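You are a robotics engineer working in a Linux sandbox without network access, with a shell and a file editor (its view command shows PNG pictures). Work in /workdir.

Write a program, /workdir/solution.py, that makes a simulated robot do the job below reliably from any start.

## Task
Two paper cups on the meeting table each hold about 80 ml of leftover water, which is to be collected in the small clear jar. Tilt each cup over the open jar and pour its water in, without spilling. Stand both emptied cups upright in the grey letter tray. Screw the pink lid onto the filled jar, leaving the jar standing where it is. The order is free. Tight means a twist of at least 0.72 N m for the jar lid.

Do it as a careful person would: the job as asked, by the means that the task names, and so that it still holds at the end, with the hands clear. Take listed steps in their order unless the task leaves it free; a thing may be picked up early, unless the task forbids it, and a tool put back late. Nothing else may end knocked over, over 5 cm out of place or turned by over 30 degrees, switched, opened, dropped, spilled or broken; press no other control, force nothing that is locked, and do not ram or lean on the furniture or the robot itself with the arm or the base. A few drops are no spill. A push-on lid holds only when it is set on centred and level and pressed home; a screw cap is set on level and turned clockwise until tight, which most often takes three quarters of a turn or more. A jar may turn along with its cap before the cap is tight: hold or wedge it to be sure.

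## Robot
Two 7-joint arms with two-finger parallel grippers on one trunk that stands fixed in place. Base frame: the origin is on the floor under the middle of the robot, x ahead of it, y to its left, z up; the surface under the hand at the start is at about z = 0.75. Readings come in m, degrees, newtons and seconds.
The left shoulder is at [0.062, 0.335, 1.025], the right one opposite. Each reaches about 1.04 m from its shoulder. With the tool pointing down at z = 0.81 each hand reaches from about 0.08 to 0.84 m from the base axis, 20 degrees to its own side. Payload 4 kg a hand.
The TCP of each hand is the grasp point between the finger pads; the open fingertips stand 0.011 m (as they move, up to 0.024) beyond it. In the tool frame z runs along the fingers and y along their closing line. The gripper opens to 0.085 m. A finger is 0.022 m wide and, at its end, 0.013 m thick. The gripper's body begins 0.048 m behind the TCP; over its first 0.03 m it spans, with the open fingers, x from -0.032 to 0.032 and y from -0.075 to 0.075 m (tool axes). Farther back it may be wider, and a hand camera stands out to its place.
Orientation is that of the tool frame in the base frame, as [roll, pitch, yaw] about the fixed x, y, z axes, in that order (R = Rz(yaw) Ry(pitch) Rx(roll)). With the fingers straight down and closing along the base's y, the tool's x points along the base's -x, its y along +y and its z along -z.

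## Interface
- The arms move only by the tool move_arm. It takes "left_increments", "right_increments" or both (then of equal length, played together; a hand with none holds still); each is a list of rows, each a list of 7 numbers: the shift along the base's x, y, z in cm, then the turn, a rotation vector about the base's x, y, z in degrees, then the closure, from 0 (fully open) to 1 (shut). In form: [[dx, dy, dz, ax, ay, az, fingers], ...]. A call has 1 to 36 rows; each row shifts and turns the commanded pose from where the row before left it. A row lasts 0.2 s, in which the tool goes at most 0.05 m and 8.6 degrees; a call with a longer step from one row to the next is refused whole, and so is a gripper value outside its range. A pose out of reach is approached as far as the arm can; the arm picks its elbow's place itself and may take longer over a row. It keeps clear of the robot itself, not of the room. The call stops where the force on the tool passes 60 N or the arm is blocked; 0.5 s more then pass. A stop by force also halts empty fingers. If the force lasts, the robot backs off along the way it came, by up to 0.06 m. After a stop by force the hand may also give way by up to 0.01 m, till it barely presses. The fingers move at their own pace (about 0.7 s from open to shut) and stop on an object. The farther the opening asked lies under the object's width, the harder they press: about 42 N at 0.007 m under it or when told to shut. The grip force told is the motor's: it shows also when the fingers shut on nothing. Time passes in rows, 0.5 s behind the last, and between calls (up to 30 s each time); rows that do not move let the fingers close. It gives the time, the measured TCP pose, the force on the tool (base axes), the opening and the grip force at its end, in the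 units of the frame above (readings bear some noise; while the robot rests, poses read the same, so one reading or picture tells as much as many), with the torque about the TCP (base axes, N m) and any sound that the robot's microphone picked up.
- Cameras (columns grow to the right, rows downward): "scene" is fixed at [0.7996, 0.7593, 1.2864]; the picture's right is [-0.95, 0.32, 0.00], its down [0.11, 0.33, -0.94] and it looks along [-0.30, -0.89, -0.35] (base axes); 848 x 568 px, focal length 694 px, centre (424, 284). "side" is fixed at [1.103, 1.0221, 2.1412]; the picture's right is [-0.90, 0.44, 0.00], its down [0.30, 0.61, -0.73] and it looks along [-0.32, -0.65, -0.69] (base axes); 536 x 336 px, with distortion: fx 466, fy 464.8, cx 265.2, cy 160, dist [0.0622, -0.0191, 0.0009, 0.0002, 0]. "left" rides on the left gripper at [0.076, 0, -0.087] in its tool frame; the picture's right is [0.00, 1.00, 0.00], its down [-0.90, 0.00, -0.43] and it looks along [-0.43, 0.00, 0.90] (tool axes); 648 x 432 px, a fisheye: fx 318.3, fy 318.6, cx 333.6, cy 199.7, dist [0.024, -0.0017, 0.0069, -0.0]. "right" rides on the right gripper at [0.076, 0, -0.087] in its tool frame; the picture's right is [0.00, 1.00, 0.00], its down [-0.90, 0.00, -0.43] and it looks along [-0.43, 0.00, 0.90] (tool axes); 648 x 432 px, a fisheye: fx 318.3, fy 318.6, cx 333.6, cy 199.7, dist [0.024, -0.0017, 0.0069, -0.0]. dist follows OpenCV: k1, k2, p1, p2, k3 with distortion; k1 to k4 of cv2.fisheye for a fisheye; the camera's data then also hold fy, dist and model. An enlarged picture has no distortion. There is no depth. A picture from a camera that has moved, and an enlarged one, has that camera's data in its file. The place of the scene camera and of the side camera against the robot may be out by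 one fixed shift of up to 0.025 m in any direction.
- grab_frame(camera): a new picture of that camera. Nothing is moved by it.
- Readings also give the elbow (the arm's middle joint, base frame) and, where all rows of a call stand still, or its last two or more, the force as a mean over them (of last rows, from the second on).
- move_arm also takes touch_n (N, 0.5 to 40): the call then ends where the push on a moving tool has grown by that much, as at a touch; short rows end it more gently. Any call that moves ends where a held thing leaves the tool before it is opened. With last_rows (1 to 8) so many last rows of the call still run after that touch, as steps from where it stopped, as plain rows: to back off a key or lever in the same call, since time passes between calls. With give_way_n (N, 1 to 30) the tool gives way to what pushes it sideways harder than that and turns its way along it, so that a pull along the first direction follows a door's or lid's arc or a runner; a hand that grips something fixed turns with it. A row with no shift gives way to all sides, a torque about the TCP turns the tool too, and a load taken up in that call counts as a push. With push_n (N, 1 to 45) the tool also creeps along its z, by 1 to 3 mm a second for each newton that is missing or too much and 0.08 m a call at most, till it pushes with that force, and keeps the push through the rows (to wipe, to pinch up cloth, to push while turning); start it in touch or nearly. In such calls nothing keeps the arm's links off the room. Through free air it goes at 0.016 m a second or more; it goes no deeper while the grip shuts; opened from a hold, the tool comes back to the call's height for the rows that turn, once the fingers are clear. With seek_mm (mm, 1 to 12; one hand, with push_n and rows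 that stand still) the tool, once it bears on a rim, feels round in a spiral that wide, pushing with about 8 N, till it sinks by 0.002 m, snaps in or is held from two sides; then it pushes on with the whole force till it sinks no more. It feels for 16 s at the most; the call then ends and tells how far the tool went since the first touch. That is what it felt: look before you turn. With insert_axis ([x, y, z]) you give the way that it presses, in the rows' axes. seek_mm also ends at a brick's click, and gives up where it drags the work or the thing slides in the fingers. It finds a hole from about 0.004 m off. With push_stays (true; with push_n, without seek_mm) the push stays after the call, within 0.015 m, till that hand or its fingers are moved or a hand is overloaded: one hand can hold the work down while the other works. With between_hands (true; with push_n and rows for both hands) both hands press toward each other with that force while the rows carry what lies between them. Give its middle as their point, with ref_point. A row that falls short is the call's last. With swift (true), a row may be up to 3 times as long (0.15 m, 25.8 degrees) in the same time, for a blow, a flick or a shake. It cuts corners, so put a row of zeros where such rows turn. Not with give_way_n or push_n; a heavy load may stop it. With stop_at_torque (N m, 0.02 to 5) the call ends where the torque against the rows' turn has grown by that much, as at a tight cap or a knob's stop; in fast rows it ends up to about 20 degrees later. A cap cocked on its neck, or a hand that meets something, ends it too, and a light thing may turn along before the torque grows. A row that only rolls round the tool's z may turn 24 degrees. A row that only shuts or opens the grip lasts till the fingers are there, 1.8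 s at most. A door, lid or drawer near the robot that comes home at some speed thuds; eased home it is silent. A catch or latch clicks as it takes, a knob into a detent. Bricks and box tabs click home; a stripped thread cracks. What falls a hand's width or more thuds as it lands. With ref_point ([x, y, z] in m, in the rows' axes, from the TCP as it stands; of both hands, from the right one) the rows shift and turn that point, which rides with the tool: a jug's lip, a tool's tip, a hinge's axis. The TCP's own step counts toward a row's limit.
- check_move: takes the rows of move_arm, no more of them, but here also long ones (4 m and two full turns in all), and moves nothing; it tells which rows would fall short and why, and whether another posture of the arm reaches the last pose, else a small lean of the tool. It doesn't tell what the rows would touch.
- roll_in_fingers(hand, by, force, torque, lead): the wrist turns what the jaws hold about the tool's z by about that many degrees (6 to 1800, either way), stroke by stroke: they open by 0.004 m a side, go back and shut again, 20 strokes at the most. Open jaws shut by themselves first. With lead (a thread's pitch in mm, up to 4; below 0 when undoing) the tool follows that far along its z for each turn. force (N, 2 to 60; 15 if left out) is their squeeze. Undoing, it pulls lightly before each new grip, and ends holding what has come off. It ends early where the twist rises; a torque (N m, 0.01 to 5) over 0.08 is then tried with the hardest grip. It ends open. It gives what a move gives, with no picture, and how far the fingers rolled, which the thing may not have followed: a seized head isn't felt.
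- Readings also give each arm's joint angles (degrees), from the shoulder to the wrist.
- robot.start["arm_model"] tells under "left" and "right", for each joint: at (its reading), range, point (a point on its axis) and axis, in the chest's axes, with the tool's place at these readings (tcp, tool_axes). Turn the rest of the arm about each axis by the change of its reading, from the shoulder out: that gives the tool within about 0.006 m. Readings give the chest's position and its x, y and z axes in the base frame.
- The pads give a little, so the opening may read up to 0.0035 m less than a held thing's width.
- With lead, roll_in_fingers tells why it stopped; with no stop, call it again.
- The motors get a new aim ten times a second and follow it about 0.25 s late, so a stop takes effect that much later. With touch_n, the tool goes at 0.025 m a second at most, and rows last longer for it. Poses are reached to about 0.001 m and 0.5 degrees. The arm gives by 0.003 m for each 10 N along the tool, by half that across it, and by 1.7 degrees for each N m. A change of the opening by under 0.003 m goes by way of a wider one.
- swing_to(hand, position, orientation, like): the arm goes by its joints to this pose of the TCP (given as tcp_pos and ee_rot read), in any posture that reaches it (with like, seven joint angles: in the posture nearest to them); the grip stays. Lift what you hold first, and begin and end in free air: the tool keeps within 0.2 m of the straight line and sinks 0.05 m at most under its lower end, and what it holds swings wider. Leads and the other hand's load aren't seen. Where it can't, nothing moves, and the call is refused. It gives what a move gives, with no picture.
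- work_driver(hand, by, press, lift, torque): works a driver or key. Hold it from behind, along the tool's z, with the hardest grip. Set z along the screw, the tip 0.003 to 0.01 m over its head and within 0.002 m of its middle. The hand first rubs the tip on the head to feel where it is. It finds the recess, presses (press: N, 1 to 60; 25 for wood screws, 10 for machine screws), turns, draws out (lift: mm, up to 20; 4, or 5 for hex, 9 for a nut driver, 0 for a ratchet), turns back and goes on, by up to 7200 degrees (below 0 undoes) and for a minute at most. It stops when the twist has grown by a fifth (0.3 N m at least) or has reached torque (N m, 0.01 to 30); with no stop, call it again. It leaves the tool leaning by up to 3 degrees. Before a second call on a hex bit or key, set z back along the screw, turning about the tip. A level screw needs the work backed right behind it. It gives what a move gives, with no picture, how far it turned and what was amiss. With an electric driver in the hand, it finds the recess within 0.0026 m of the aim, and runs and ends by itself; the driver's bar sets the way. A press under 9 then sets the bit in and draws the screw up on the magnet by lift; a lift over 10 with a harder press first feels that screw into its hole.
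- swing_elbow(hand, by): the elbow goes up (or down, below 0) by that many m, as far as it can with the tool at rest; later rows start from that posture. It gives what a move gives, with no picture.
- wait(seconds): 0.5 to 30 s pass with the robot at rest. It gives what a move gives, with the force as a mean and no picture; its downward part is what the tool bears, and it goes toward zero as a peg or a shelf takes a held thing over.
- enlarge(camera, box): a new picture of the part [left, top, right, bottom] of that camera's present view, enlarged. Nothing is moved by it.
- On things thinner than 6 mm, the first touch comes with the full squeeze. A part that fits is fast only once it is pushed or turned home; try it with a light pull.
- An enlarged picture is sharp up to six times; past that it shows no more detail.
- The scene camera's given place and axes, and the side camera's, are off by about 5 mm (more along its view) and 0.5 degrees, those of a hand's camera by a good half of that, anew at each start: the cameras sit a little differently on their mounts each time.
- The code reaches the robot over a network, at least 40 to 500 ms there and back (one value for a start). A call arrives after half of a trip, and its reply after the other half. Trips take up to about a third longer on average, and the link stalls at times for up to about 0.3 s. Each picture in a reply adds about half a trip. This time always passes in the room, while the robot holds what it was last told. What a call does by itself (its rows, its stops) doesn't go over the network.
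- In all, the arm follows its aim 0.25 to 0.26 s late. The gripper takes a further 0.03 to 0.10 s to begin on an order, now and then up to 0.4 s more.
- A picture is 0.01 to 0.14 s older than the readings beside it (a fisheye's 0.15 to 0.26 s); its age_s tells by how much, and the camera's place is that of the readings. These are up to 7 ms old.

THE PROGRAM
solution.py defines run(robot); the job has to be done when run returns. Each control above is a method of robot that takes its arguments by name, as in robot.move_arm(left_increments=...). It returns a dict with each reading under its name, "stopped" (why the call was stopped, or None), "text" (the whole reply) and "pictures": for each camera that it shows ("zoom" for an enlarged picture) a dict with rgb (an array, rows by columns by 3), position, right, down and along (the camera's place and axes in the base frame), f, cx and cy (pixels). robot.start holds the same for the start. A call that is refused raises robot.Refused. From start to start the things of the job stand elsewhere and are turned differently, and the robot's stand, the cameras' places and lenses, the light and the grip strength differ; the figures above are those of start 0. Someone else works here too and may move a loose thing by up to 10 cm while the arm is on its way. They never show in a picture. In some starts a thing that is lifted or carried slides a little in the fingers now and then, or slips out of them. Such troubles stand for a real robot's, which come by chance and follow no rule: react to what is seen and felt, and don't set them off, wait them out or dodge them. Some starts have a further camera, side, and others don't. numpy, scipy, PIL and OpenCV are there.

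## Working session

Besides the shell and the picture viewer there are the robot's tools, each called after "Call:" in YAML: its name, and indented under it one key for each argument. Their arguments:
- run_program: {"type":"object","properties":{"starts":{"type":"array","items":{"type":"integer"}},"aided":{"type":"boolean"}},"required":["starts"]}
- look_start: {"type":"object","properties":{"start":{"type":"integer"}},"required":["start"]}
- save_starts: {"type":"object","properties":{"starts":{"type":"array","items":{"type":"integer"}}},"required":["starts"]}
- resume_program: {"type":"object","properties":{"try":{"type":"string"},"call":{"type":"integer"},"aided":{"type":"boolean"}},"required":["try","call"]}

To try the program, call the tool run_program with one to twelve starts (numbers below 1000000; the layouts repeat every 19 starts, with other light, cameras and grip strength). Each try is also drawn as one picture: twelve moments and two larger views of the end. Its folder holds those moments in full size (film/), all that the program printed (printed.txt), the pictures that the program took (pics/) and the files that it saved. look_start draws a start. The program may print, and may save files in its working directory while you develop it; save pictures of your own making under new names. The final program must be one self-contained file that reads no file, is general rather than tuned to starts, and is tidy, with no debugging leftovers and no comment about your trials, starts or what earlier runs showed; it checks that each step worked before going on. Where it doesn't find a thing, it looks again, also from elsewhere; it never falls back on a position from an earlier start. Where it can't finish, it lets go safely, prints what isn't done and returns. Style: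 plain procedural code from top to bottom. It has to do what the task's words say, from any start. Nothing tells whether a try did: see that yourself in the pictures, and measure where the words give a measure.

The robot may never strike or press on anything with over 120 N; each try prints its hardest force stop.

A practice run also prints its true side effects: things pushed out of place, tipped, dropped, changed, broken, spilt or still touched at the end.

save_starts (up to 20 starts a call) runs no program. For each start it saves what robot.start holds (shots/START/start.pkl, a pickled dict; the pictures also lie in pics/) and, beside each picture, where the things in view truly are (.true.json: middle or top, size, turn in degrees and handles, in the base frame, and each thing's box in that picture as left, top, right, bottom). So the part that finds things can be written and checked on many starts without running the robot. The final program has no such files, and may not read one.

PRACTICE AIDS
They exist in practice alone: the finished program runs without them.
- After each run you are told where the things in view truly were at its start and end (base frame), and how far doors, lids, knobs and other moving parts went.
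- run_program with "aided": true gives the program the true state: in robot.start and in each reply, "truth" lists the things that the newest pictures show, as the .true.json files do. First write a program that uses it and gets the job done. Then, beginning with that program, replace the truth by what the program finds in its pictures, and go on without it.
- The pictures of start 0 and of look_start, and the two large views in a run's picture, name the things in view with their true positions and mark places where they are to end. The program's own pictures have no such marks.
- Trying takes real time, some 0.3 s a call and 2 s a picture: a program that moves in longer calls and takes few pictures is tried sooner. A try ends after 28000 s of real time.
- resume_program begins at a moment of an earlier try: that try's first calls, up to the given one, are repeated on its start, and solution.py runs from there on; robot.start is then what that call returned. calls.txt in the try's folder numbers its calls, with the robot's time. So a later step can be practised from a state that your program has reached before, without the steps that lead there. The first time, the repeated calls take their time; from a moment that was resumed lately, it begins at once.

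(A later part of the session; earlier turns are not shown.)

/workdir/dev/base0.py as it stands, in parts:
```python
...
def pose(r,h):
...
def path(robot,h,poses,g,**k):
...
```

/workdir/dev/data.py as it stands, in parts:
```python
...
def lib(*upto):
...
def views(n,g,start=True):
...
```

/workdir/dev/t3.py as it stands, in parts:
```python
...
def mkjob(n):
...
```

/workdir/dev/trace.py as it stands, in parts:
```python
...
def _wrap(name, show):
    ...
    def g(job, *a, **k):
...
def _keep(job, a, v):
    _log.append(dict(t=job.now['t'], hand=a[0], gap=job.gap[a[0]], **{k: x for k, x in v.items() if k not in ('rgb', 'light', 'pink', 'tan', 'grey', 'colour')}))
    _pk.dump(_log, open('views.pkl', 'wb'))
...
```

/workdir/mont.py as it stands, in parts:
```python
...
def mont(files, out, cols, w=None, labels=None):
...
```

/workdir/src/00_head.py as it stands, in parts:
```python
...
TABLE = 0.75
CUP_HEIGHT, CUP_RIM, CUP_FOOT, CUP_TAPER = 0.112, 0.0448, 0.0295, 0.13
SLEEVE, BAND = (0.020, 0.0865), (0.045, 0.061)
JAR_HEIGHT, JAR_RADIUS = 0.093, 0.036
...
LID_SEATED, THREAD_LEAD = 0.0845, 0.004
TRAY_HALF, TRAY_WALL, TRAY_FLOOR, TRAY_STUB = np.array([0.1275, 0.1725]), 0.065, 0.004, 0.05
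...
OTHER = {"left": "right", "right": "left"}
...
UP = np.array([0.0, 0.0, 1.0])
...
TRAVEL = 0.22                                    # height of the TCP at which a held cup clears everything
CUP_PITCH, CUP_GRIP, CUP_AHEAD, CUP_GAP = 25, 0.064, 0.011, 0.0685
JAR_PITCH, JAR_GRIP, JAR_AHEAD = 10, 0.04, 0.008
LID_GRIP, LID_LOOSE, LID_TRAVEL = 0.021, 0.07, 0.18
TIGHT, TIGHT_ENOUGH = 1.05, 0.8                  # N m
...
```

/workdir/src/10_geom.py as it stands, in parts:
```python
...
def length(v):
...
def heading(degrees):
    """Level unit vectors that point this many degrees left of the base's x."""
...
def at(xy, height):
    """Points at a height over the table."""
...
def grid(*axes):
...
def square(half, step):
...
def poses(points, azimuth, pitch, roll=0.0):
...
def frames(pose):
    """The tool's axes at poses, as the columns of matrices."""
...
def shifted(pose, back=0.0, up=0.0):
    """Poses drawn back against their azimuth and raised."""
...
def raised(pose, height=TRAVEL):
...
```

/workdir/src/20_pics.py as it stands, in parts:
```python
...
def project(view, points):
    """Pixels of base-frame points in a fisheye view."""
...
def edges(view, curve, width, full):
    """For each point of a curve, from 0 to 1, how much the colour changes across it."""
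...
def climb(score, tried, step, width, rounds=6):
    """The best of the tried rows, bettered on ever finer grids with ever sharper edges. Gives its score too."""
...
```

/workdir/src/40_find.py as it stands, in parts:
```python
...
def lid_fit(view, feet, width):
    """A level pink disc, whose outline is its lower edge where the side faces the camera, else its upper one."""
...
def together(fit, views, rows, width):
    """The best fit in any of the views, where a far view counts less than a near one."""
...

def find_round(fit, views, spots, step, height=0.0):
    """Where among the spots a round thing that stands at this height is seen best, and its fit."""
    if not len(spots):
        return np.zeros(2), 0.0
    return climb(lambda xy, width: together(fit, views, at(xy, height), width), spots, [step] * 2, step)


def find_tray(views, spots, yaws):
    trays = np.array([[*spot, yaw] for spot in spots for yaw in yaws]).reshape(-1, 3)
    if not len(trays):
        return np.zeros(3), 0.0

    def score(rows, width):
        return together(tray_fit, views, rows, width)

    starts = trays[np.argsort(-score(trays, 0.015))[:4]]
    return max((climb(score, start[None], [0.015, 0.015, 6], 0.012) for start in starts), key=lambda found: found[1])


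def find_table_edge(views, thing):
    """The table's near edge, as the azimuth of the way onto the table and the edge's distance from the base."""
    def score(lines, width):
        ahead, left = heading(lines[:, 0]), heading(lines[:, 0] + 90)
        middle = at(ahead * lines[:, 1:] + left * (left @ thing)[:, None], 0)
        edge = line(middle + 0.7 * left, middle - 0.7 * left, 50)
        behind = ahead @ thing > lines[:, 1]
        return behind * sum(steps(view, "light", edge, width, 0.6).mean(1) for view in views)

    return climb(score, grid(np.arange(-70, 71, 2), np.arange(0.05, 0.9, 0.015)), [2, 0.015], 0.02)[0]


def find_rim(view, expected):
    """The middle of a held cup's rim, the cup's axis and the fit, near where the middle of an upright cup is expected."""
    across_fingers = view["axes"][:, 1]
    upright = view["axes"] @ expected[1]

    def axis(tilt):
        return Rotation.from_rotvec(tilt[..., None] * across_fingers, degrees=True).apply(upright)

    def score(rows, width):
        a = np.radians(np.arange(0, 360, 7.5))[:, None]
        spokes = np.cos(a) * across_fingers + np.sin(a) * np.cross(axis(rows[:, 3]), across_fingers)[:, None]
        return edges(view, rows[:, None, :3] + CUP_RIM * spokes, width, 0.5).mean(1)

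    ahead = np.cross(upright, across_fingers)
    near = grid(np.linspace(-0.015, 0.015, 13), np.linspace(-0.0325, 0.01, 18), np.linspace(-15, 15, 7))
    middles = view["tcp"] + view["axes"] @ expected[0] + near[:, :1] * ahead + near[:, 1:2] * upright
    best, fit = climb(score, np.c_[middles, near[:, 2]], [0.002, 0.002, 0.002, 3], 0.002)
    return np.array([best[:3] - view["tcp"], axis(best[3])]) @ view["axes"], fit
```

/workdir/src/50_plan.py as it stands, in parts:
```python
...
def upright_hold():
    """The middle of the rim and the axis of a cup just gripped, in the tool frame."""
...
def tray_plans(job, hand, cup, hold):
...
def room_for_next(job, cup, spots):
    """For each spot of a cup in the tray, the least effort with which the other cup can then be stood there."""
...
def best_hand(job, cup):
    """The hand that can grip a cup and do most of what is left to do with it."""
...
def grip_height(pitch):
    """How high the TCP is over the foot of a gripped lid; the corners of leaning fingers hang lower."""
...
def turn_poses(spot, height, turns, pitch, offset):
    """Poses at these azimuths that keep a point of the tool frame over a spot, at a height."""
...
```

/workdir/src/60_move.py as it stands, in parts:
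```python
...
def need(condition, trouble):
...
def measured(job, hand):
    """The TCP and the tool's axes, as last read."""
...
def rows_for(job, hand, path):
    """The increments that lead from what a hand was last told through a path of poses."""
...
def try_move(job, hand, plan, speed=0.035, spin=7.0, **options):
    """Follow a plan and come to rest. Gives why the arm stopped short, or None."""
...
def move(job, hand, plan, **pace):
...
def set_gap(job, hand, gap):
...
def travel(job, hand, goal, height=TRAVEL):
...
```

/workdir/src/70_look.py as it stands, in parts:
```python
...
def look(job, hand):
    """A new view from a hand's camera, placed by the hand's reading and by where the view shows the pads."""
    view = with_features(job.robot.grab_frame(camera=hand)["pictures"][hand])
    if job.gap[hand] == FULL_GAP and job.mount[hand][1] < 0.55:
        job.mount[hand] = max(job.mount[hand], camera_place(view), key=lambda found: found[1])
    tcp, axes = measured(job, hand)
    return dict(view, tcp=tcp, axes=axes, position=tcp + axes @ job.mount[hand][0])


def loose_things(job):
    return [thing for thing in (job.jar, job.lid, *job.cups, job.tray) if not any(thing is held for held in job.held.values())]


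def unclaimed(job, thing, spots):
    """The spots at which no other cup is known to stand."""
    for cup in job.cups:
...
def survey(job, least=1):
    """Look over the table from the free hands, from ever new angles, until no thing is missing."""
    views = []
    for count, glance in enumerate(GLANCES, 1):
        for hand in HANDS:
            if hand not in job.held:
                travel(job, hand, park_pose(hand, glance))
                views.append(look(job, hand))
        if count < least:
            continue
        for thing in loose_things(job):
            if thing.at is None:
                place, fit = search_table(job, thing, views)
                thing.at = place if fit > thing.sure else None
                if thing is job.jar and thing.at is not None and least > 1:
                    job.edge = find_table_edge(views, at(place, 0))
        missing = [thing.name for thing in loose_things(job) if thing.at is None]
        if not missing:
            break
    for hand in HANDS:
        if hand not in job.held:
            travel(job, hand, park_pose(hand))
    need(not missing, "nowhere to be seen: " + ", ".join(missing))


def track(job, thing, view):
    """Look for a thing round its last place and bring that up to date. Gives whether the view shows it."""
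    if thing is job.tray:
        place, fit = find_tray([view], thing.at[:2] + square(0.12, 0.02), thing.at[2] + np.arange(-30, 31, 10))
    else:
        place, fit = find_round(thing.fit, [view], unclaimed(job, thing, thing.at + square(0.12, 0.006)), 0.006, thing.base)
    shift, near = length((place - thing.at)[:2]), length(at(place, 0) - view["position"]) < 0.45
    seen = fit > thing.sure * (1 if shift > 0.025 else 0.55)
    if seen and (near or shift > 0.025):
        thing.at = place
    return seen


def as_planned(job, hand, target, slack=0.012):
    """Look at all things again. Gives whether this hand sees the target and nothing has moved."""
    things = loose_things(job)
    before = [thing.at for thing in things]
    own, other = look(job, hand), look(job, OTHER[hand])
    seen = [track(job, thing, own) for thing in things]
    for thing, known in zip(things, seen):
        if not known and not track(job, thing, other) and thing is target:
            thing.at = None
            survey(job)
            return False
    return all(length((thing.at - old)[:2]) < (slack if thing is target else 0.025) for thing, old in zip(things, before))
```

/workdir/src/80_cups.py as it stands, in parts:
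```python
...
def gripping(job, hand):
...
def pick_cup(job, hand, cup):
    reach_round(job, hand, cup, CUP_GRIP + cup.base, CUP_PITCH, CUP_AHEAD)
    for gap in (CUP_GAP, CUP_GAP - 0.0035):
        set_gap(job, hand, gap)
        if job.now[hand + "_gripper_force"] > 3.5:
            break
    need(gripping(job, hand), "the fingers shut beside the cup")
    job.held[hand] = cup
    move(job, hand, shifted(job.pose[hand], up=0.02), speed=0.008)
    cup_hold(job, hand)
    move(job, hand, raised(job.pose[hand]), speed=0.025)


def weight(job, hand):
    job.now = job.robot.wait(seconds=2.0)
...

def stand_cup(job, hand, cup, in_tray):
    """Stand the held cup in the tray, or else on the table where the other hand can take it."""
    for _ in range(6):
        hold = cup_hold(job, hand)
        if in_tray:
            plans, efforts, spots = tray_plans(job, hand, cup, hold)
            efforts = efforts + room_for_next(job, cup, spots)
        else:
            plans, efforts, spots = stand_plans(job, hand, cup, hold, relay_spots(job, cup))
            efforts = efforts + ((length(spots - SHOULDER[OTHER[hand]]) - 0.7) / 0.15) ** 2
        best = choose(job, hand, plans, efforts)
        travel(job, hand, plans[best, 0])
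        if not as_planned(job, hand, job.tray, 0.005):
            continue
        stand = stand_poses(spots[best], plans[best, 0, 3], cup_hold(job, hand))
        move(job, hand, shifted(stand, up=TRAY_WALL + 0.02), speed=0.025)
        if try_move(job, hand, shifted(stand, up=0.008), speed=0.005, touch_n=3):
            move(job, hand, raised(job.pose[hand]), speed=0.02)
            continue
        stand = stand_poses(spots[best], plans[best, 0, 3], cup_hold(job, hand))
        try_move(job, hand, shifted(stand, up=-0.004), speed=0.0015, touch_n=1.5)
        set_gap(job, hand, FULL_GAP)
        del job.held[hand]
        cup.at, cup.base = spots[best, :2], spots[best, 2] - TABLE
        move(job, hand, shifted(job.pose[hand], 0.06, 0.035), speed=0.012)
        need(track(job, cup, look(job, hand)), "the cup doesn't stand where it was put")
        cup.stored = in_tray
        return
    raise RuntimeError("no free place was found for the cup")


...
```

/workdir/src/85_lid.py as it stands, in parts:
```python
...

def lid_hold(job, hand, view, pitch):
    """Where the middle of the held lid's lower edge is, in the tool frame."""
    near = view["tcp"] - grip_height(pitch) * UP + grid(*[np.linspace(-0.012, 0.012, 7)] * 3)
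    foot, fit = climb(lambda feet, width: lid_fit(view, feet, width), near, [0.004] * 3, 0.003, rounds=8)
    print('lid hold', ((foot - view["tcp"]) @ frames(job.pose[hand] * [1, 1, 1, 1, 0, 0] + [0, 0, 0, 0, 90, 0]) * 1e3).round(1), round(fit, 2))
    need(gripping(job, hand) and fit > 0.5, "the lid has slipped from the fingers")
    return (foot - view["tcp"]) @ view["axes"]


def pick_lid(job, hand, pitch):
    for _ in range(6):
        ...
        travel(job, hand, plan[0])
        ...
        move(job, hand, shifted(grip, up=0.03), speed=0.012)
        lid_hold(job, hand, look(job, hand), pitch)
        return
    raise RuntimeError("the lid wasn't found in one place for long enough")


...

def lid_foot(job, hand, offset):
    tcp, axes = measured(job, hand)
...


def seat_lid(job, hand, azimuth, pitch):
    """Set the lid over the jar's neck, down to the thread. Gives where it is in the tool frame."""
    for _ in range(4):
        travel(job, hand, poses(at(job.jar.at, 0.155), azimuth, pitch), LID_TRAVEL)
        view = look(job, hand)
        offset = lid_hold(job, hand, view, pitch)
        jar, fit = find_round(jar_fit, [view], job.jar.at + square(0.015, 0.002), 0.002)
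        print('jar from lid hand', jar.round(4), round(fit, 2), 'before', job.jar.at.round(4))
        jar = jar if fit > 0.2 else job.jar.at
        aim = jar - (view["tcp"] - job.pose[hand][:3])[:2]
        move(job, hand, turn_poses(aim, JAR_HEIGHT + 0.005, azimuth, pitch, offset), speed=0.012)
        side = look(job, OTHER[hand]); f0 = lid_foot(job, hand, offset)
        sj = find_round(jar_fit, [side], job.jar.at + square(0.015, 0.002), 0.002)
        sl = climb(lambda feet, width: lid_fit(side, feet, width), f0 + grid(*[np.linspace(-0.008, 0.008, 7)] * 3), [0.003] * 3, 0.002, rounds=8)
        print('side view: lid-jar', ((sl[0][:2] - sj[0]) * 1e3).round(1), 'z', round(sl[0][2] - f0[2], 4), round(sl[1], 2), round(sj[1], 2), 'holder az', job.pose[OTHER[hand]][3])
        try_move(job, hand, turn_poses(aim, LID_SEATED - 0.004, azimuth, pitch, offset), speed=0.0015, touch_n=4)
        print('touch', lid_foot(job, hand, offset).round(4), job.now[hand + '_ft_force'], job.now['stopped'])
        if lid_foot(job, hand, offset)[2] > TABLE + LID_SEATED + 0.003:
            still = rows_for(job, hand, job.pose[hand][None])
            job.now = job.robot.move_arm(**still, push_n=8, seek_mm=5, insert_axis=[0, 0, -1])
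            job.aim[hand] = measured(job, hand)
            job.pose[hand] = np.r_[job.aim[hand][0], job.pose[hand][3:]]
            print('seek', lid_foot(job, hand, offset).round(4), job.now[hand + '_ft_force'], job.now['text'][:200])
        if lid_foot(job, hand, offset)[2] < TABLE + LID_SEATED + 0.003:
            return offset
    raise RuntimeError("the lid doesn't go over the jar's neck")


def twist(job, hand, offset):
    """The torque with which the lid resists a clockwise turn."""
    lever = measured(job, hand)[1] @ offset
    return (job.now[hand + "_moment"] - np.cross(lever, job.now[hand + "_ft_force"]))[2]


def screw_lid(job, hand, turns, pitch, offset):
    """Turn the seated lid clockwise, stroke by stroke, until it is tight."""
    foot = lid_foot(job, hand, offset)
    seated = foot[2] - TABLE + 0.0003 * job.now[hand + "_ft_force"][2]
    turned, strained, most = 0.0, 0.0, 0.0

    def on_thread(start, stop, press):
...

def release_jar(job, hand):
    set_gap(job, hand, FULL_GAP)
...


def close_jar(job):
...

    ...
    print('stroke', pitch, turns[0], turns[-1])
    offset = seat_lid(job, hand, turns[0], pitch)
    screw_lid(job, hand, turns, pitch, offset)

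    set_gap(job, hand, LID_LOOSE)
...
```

View /workdir/runs/011_start28/film.png

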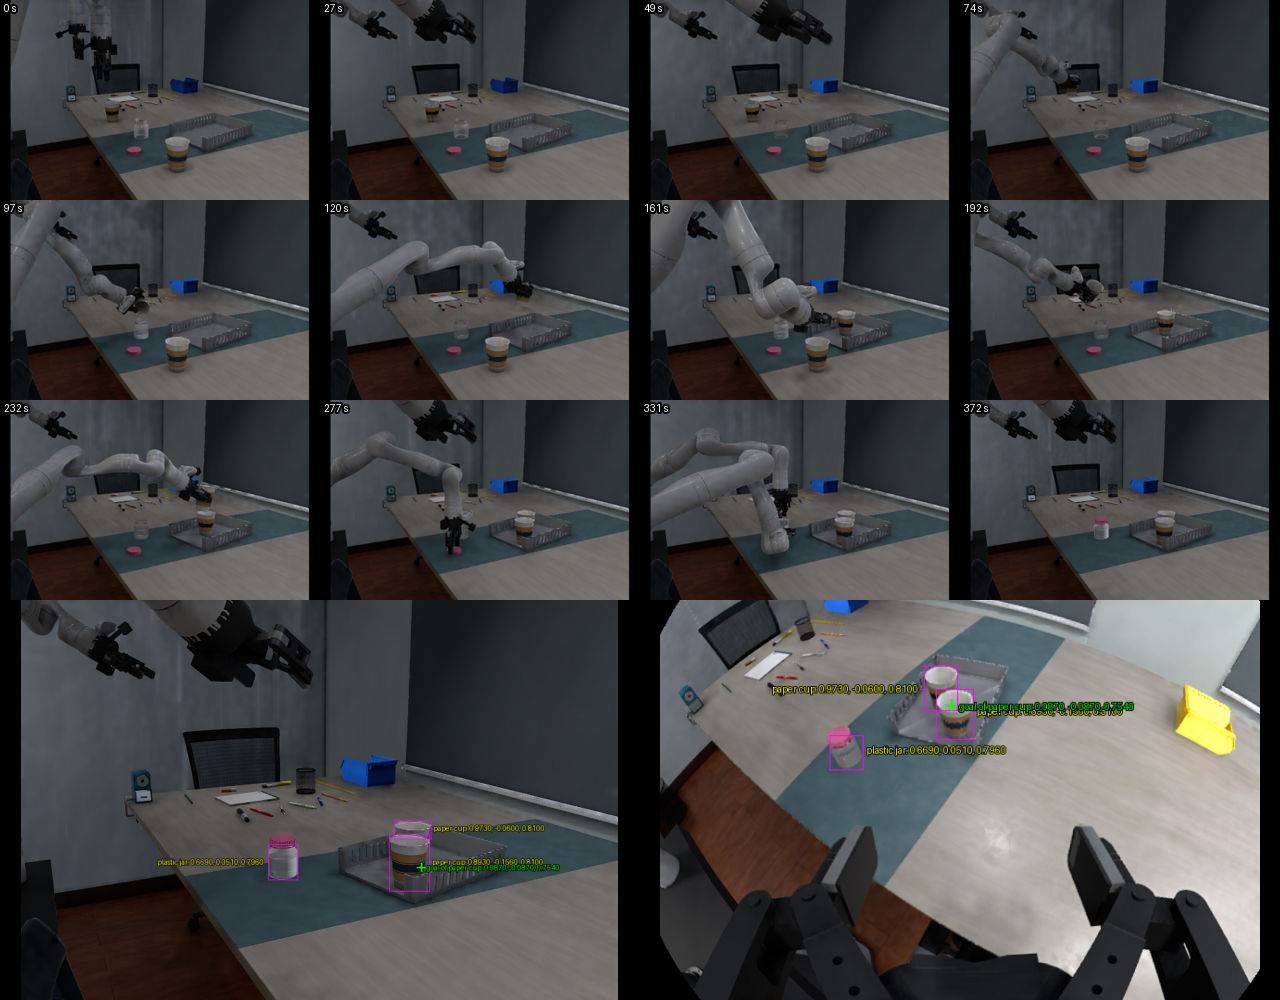

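```bash
cd /workdir; cat >> dev/data.py <<'E'
def run_views(d,g):
    import cv2
    L=pickle.load(open(d+'/views.pkl','rb')); F=[f for f in sorted(glob.glob(d+'/pics/*.png')) if not f.split('/')[-1].startswith('000') and ('left' in f or 'right' in f)]
    assert len(F)==len(L),(len(F),len(L))
    return [dict(v,file=f) for v,f in zip(L,F)]
def load(v,g):
    import cv2
    return g['with_features'](dict(v,rgb=cv2.imread(v['file'])[...,::-1]))
E
cat > dev/t4.py <<'E'
import sys,time; sys.path[:0]=['dev','.']
from data import *; G=lib(); globals().update(G)
from mont import mont
V=run_views(sys.argv[1],G); ims=[]; lab=[]
for v in V:
    if any(abs(v['t']-float(t))<.06 for t in sys.argv[2:]) and .05<v['gap']<.08 and round(v['t'],1) not in lab:
        v=load(v,G); hold,f=find_rim(v,upright_hold()); im=v['rgb'][...,::-1].copy()
        for h,col in ((hold,(0,0,255)),(upright_hold(),(0,255,0))):
            c=v['tcp']+v['axes']@h[0]; ax=v['axes']@h[1]; y=v['axes'][:,1]; a=np.radians(np.arange(0,360,7.5))[:,None]
            for dz,r in ((0,CUP_RIM),(-.105,.029)):
              for q in project(v,c+dz*ax+r*(np.cos(a)*y+np.sin(a)*np.cross(ax,y))): cv2.circle(im,tuple(q.round().astype(int)),1,col,-1)
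        ims.append(im); lab.append(round(v['t'],1))
mont(ims,'v/a.png',3,640,lab)
E
python dev/t4.py runs/011_start28 71.2 86.8 111.1 128.2 173.3 185.8 222.8 229.1 243.1; grep -n "" runs/011_start28/calls.txt | tail -32 | cut -c1-260
```

```text
130:130 285.8 s move_arm
131:131 286.0 s check_move
132:132 291.4 s move_arm
133:133 291.6 s grab_frame
134:134 291.9 s grab_frame
135:135 295.0 s move_arm
136:136 295.1 s grab_frame
137:137 298.4 s move_arm
138:138 298.5 s grab_frame
139:139 299.9 s move_arm
140:140 301.5 s move_arm
141:141 301.7 s check_move
142:142 307.9 s move_arm
143:143 308.1 s grab_frame
144:144 310.1 s move_arm
145:145 310.3 s grab_frame
146:146 312.9 s move_arm
147:147 330.9 s move_arm
148:148 336.9 s move_arm
149:149 341.3 s move_arm
150:150 344.1 s move_arm
151:151 346.5 s move_arm
152:152 348.8 s move_arm
153:153 349.9 s move_arm
154:154 350.0 s grab_frame
155:155 354.6 s move_arm
156:156 358.9 s move_arm
157:157 360.2 s swing_to
158:158 361.3 s move_arm
159:159 363.6 s move_arm
160:160 369.8 s move_arm
161:161 372.1 s swing_to
```

View /workdir/v/a.png

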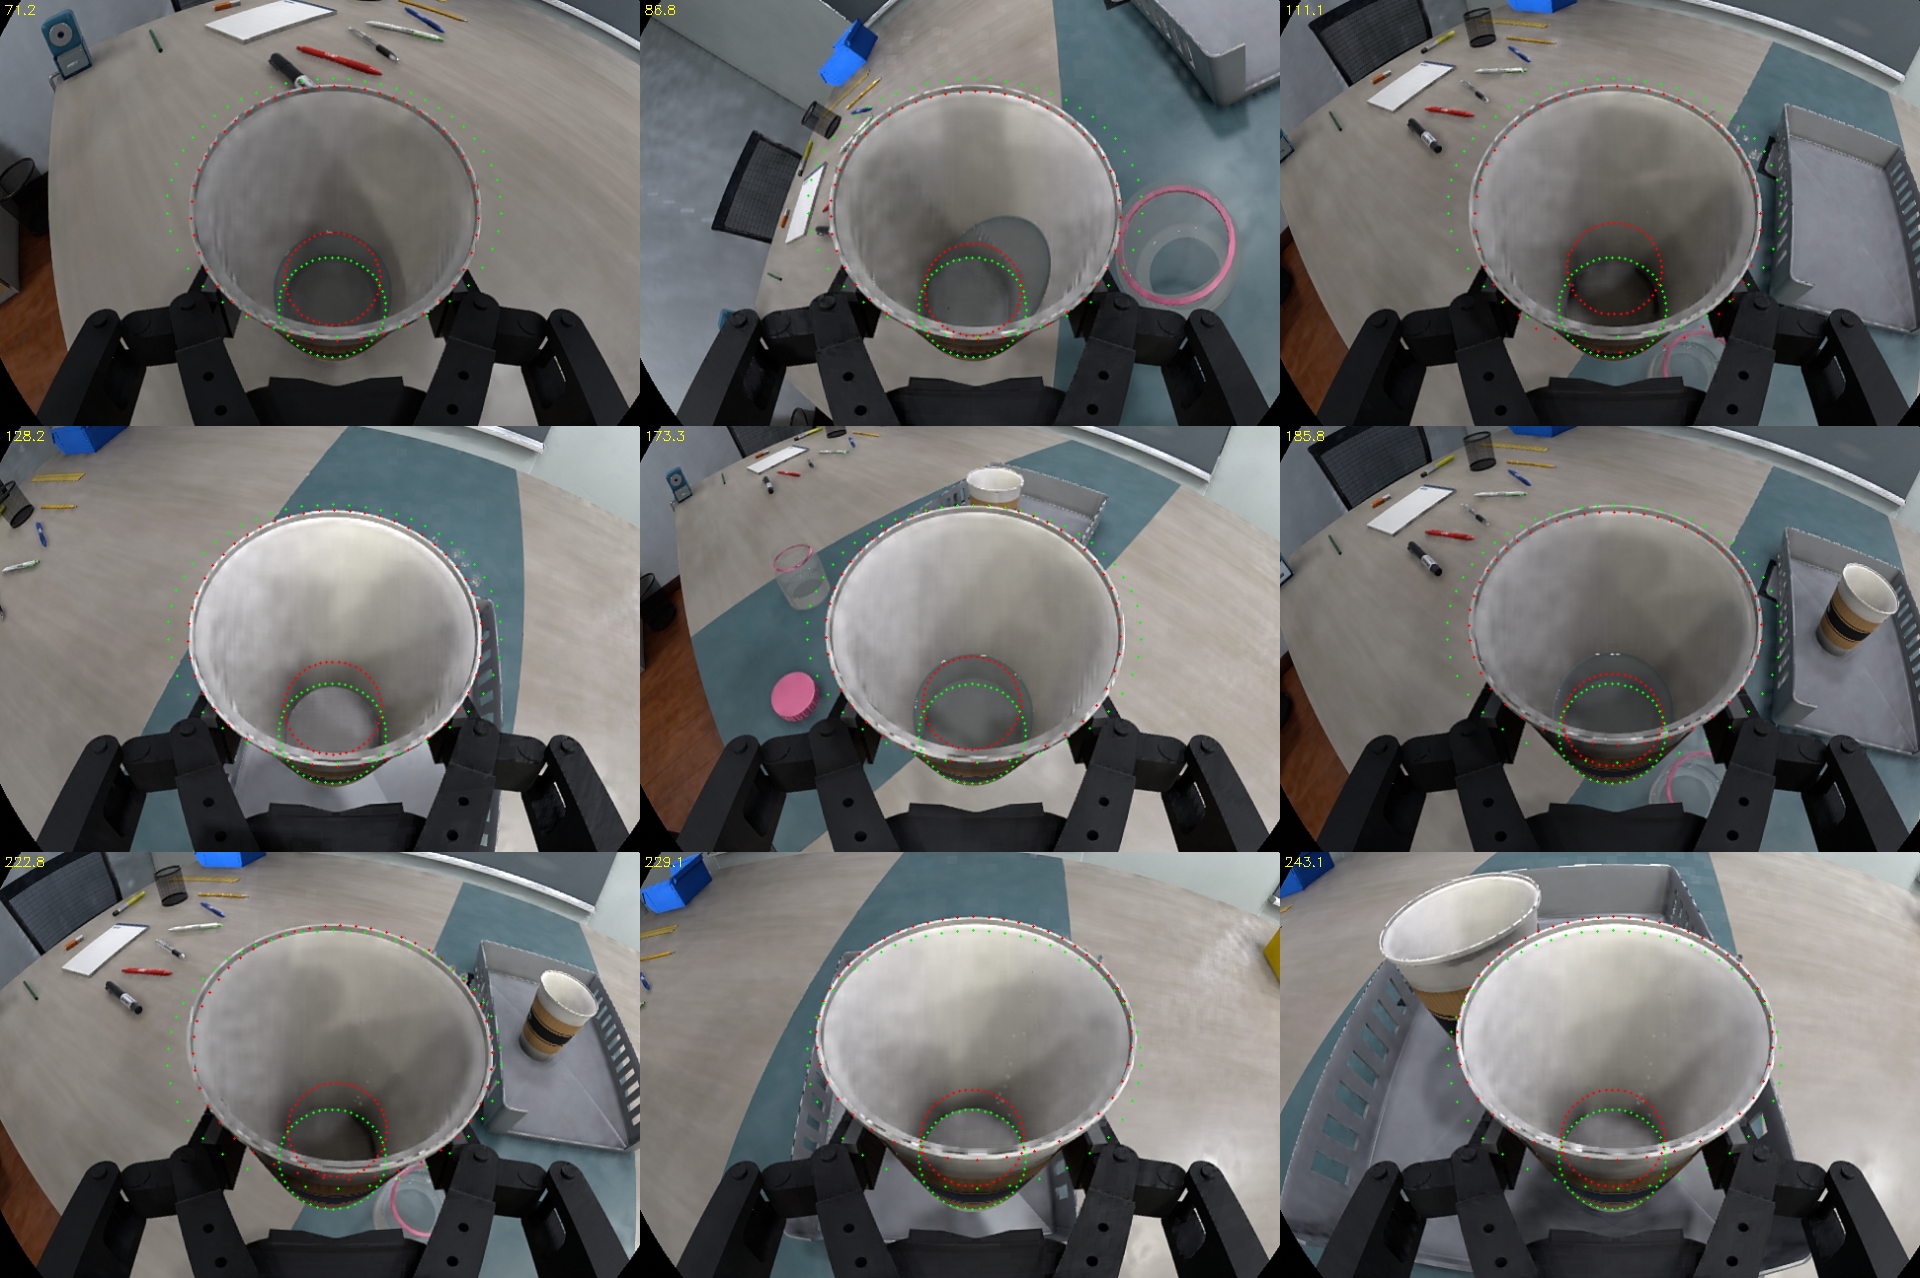

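```bash
cd /workdir; ls runs/011_start28/pics | grep png | tail -14 | tr '\n' ' '; python mont.py v/a.png 3 640 $(ls runs/011_start28/pics/*.png | tail -9)
```

```text
135_right.png 138_right.png 143_right.png 149_left.png 150_right.png 152_left.png 157_left.png 161_right.png 163_left.png 165_right.png 167_right.png 173_left.png 175_right.png 186_left.png 
```

View /workdir/v/a.png

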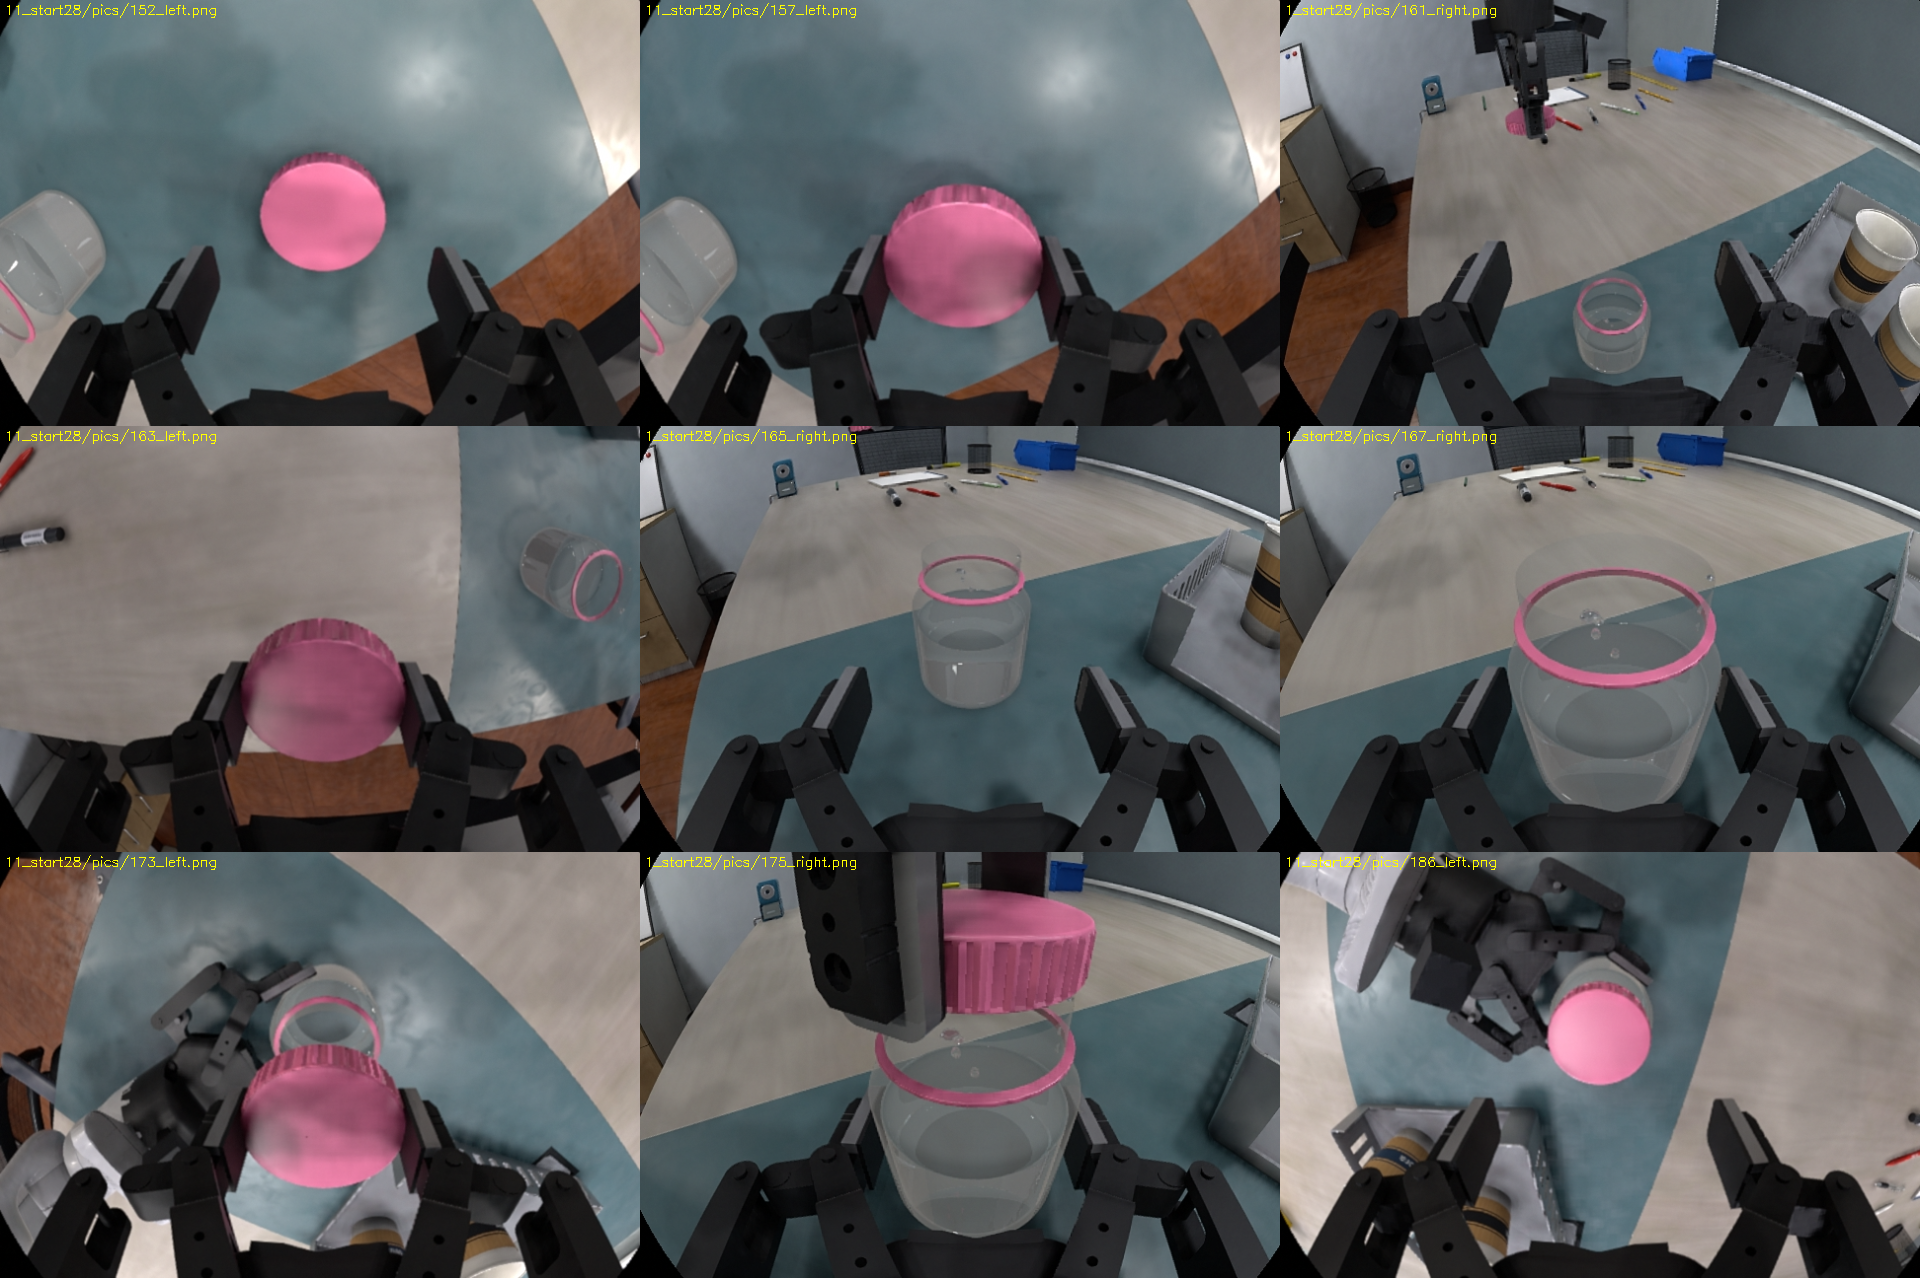

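```bash
cd /workdir; for p in "25 0.064 0.011" "22 0.066 0.008" "20 0.066 0.007"; do set -- $p; cat > dev/t5.py <<E
import sys; sys.path[:0]=['dev','.']
import t3; from t3 import *
G.update(CUP_PITCH=$1,CUP_GRIP=$2,CUP_AHEAD=$3); out=[]
for n in range(19):
    job=mkjob(n); cup,c2=sorted(job.cups,key=lambda c:length(c.at-job.jar.at)); h=best_hand(job,cup); job.held[h]=cup
    P,E,S=tray_plans(job,h,cup,upright_hold()); out.append(round(float((E+room_for_next(job,cup,S)).min()),1))
print('$p',out)
E
python dev/t5.py; done
```

```text
25 0.064 0.011 [1.3, 3.4, 2.3, 2.2, 3.1, 4.8, 1.7, 0.6, 2.2, 1.6, 0.9, 3.3, 1.8, 1.0, 2.1, 0.8, 1.5, 2.2, 0.8]
22 0.066 0.008 [1.6, 3.5, 2.4, 2.3, 3.4, 4.7, 1.7, 0.7, 2.3, 1.7, 0.9, 32.7, 1.8, 1.1, 2.4, 1.1, 1.8, 2.4, 0.9]
20 0.066 0.007 [2.0, 4.1, 2.7, 2.3, 4.0, 5.7, 1.7, 0.8, 2.6, 1.7, 1.0, 33.2, 2.0, 1.2, 2.8, 1.3, 2.0, 2.7, 1.1]
```

```bash
cd /workdir; python - <<'E'
def sub(f,a,b,cnt=1):
    s=open(f).read(); assert a in s,(f,a); open(f,'w').write(s.replace(a,b) if cnt==0 else s.replace(a,b,cnt))
def between(f,a,b,new):
    s=open(f).read(); i=s.index(a); j=s.index(b,i) if b else len(s); open(f,'w').write(s[:i]+new+s[j:])
sub('src/00_head.py','25, 0.064, 0.011, 0.0685','25, 0.064, 0.010, 0.0675')
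# oval rim
between('src/40_find.py','def find_rim',None,'''def rim_points(middle, axis, side, squeeze=0.0):
    """Points round the rim of a cup that is squeezed by so much from either side."""
    a = np.radians(np.arange(0, 360, 7.5))[:, None]
    return (middle[..., None, :] + (CUP_RIM - squeeze) * np.cos(a) * side
            + (CUP_RIM + BULGE * squeeze) * np.sin(a) * np.cross(axis, side)[..., None, :])


def find_rim(view, expected, squeeze):
    """The middle of a held cup's rim and the cup's axis in the tool frame, near the expected ones, and the fit."""
    side, upright = view["axes"][:, 1], view["axes"] @ expected[1]
    ahead = np.cross(side, upright)

    def placed(rows):
        lean = np.radians(rows[:, 3:])
        return (view["tcp"] + view["axes"] @ expected[0] + rows[:, :3] @ [ahead, side, upright],
                upright * np.cos(lean) + ahead * np.sin(lean))

    def score(rows, width):
        return edges(view, rim_points(*placed(rows), side, squeeze), width, 0.5).mean(1)

    near = grid(np.linspace(-0.015, 0.02, 15), [0], np.linspace(-0.025, 0.01, 15), np.linspace(-15, 15, 7))
    best, fit = climb(score, near, [0.002, 0.001, 0.002, 3], 0.002)
    middle, axis = placed(best[None])
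    return np.concatenate([middle - view["tcp"], axis]) @ view["axes"], fit


def find_lid(view, guess):
    """The middle of a level lid's lower edge, near a guess, and the fit."""
    near = guess + grid(*[np.linspace(-0.012, 0.012, 7)] * 3)
    return climb(lambda feet, width: lid_fit(view, feet, width), near, [0.004] * 3, 0.003, rounds=8)
''')
sub('src/00_head.py','SLEEVE, BAND','SQUEEZE, BULGE = 0.001, 0.3\nSLEEVE, BAND')
sub('src/80_cups.py','upright_hold())\n    need(gripping','upright_hold(), SQUEEZE * job.now[hand + "_gripper_force"])\n    need(gripping')
# pull toward the last place
between('src/40_find.py','def find_round','def find_table_edge','''def find_round(fit, views, spots, step, height=0.0):
    """Where among the spots a round thing that stands at this height is seen best, and its fit."""
    if not len(spots):
        return np.zeros(2), 0.0
    return climb(lambda xy, width: together(fit, views, at(xy, height), width), spots, [step] * 2, step)


def find_tray(views, spots, yaws, last=None):
    """The tray's x, y and yaw, and its fit. What the views leave open stays as it last was."""
    def score(rows, width):
        change = 0 if last is None else length((rows - last) * [1, 1, 0.003])
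        return together(tray_fit, views, rows, width) - np.minimum(2 * change, 0.06)

    trays = np.array([[*spot, yaw] for spot in spots for yaw in yaws])
    starts = trays[np.argsort(-score(trays, 0.015))[:4]]
    return max((climb(score, start[None], [0.015, 0.015, 6], 0.012) for start in starts), key=lambda found: found[1])


''')
sub('src/70_look.py','thing.at[2] + np.arange(-30, 31, 10))','thing.at[2] + np.arange(-30, 31, 10), thing.at)')
between('src/70_look.py','    tcp, axes = measured(job, hand)\n    return dict','def loose_things','''    tcp, axes = measured(job, hand)
    view.update(tcp=tcp, axes=axes, position=tcp + axes @ job.mount[hand][0])
    if any(job.held.get(hand) is cup for cup in job.cups):
        middle, axis = upright_hold() @ axes.T
        outline = project(view, rim_points(tcp + middle, axis, axes[:, 1], -0.004))
        cv2.fillConvexPoly(view["grey"], cv2.convexHull(outline.astype(np.int32)), np.nan)
    return view


''')
between('src/70_look.py','def as_planned',None,'''def as_planned(job, hand, target, slack=0.012):
    """Look at all things again, and search for a small target if it is gone. Gives whether nothing has moved."""
    things = loose_things(job)
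    before = [thing.at for thing in things]
    own, other = look(job, hand), look(job, OTHER[hand])
    for thing in things:
        if not track(job, thing, own) and not track(job, thing, other) and thing is target is not job.tray:
            thing.at = None
            survey(job)
            return False
    return all(length((thing.at - old)[:2]) < (slack if thing is target else 0.025) for thing, old in zip(things, before))
''')
sub('src/80_cups.py','as_planned(job, hand, job.tray, 0.005)','as_planned(job, hand, job.tray, 0.008)')
sub('src/80_cups.py','up=-0.004), speed=0.0015','up=-0.012), speed=0.0015')
sub('src/80_cups.py','''        need(track(job, cup, look(job, hand)), "the cup doesn't stand where it was put")
        cup.stored = in_tray
''','''        move(job, hand, raised(job.pose[hand]), speed=0.025)
        as_planned(job, hand, cup)
        cup.stored = not cup.full and stands_in_tray(job, cup)
''')
sub('src/80_cups.py','def stand_cup','''def stands_in_tray(job, cup):
    sides = heading(job.tray.at[2] + np.array([0, 90]))[:, :2]
    return bool((np.abs(sides @ (cup.at - job.tray.at[:2])) < TRAY_HALF - CUP_FOOT).all())


def stand_cup''')
# lid
between('src/85_lid.py','def lid_hold','def pick_lid','''def lid_hold(job, hand, view):
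    """Where the middle of the held lid's lower edge is, in the tool frame."""
    foot, fit = find_lid(view, view["tcp"] - LID_GRIP * UP)
    need(gripping(job, hand) and fit > 0.5, "the lid has slipped from the fingers")
    return (foot - view["tcp"]) @ view["axes"]


''')
sub('src/85_lid.py','look(job, hand), pitch)\n        return','look(job, hand))\n        return')
between('src/85_lid.py','def lid_foot','def release_jar','''def seat_lid(job, hand, azimuth, pitch):
    """Set the lid over the jar's neck, down to the thread, and let it settle. Gives the middle of its lower edge."""
    for _ in range(4):
        travel(job, hand, poses(at(job.jar.at, 0.155), azimuth, pitch), LID_TRAVEL)
        view = look(job, hand)
        offset = lid_hold(job, hand, view)
        jar, fit = find_round(jar_fit, [view], job.jar.at + square(0.015, 0.002), 0.002)
        jar = jar if fit > 0.2 else job.jar.at
        aim = jar - (view["tcp"] - job.pose[hand][:3])[:2]
        move(job, hand, turn_poses(aim, JAR_HEIGHT + 0.008, azimuth, pitch, offset), speed=0.012)
        try_move(job, hand, turn_poses(aim, LID_SEATED - 0.004, azimuth, pitch, offset), speed=0.0015, touch_n=5)
        tcp, axes = measured(job, hand)
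        print('touch', (tcp + axes @ offset).round(4), 'jar', jar.round(4), round(fit, 2))
        if (tcp + axes @ offset)[2] > TABLE + LID_SEATED + 0.002:
            still = rows_for(job, hand, job.pose[hand][None])
            job.now = job.robot.move_arm(**still, push_n=8, seek_mm=5, insert_axis=[0, 0, -1])
            job.aim[hand] = measured(job, hand)
            job.pose[hand] = np.r_[job.aim[hand][0], job.pose[hand][3:]]
            print('seek', (job.aim[hand][0] + axes @ offset).round(4), job.now[hand + '_ft_force'], job.now['text'][-250:])
        set_gap(job, hand, LID_LOOSE)
        move(job, hand, shifted(job.pose[hand], up=0.004))
        foot, fit = find_lid(look(job, hand), at(jar, LID_SEATED))
        print('settled', foot.round(4), round(fit, 2))
        need(fit > 0.5, "the lid has fallen off the jar")
        move(job, hand, poses(foot + grip_height(pitch) * UP, azimuth, pitch))
        set_gap(job, hand, 0.0)
        need(gripping(job, hand), "the fingers have lost the lid")
        if foot[2] < TABLE + LID_SEATED + 0.004:
            return foot
    raise RuntimeError("the lid doesn't go over the jar's neck")


def screw_lid(job, hand, foot, turns, pitch):
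    """Turn the seated lid clockwise, stroke by stroke, and from the first resistance on in small steps, until it is tight."""
    turned, resisted, twist = 0.0, None, 0.0

    def on_thread(start, stop, press):
        way = np.linspace(start, stop, int(abs(stop - start) / 6) + 2)
        sunk = press + THREAD_LEAD * (turned + (start - way).clip(0)) / 360
        return poses(foot + (grip_height(pitch) - sunk[:, None]) * UP, way, pitch)

    while twist < TIGHT and turned < 1100 and (resisted is None or turned < resisted + 90):
        start = job.pose[hand][3]
        if start - turns[-1] < 5:
            set_gap(job, hand, LID_LOOSE)
            move(job, hand, on_thread(start, turns[0], 0))
            set_gap(job, hand, 0.0)
            need(gripping(job, hand), "the fingers have lost the lid")
            continue
        if resisted is not None:
            move(job, hand, on_thread(start, start - 5, 0.001))
        elif try_move(job, hand, on_thread(start, turns[-1], 0.0015), spin=6, stop_at_torque=0.4):
            resisted = turned + start - job.pose[hand][3]
        turned += start - job.pose[hand][3]
        twist = job.now[hand + "_moment"][2]
        if resisted is None and twist > 0.4:
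            resisted = turned
        elif resisted is not None and turned > resisted + 40 and twist < 0.25:
            resisted = None
        print('turned', round(turned), 'twist', twist, job.now[hand + '_ft_force'], job.now[OTHER[hand] + '_moment'][2], job.now[hand + '_tcp_pos'], (job.now['stopped'] or '')[60:])
    need(twist > TIGHT_ENOUGH, "the lid doesn't get tight")


''')
sub('src/85_lid.py','''    offset = seat_lid(job, hand, turns[0], pitch)
    screw_lid(job, hand, turns, pitch, offset)
''','''    screw_lid(job, hand, seat_lid(job, hand, turns[0], pitch), turns, pitch)
''')
E
cat >> dev/trace.py <<'E'
np.set_printoptions(suppress=True, linewidth=200)
_truth = [None]
_nj = new_job
class _Proxy:
    def __init__(self, r): self._r = r
    def __getattr__(self, k): return getattr(self._r, k)
    def grab_frame(self, **k):
        r = self._r.grab_frame(**k); _truth[0] = r.get('truth'); return r
def new_job(robot): return _nj(_Proxy(robot))
def _true(job, hand, name):
    tcp, axes = measured(job, hand)
    o = [o for o in _truth[0] or [] if name in o['name'] and length(np.array(o['centre']) - tcp) < .05]
    return (o[0], ((np.array(o[0]['centre']) - tcp) @ axes @ frames(poses(np.zeros(3), 0, job.pose[hand][4] if name == 'lid' else CUP_PITCH)).T * 1e3).round(1), o[0]['tilt']) if o else None
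_wrap('cup_hold', lambda job, a, r: _truth[0] and print('      true', _true(job, a[0], 'cup')[1:], 'pitch/roll', job.pose[a[0]][4:].round()))
_wrap('lid_hold', lambda job, a, r: print(job.now['t'], 'lid hold', (frames(poses(np.zeros(3), 0, job.pose[a[0]][4])) @ r * 1e3).round(1), _truth[0] and _true(job, a[0], 'lid')[1:]))
E
sed -i "s/_log.append(dict(t=job.now\['t'\],/_log.append(dict(truth=_truth[0], force=job.now[a[0] + '_gripper_force'], read_gap=job.now[a[0] + '_finger_gap'], t=job.now['t'],/" dev/trace.py; ./build.sh
```

```text
1073 solution.py
```

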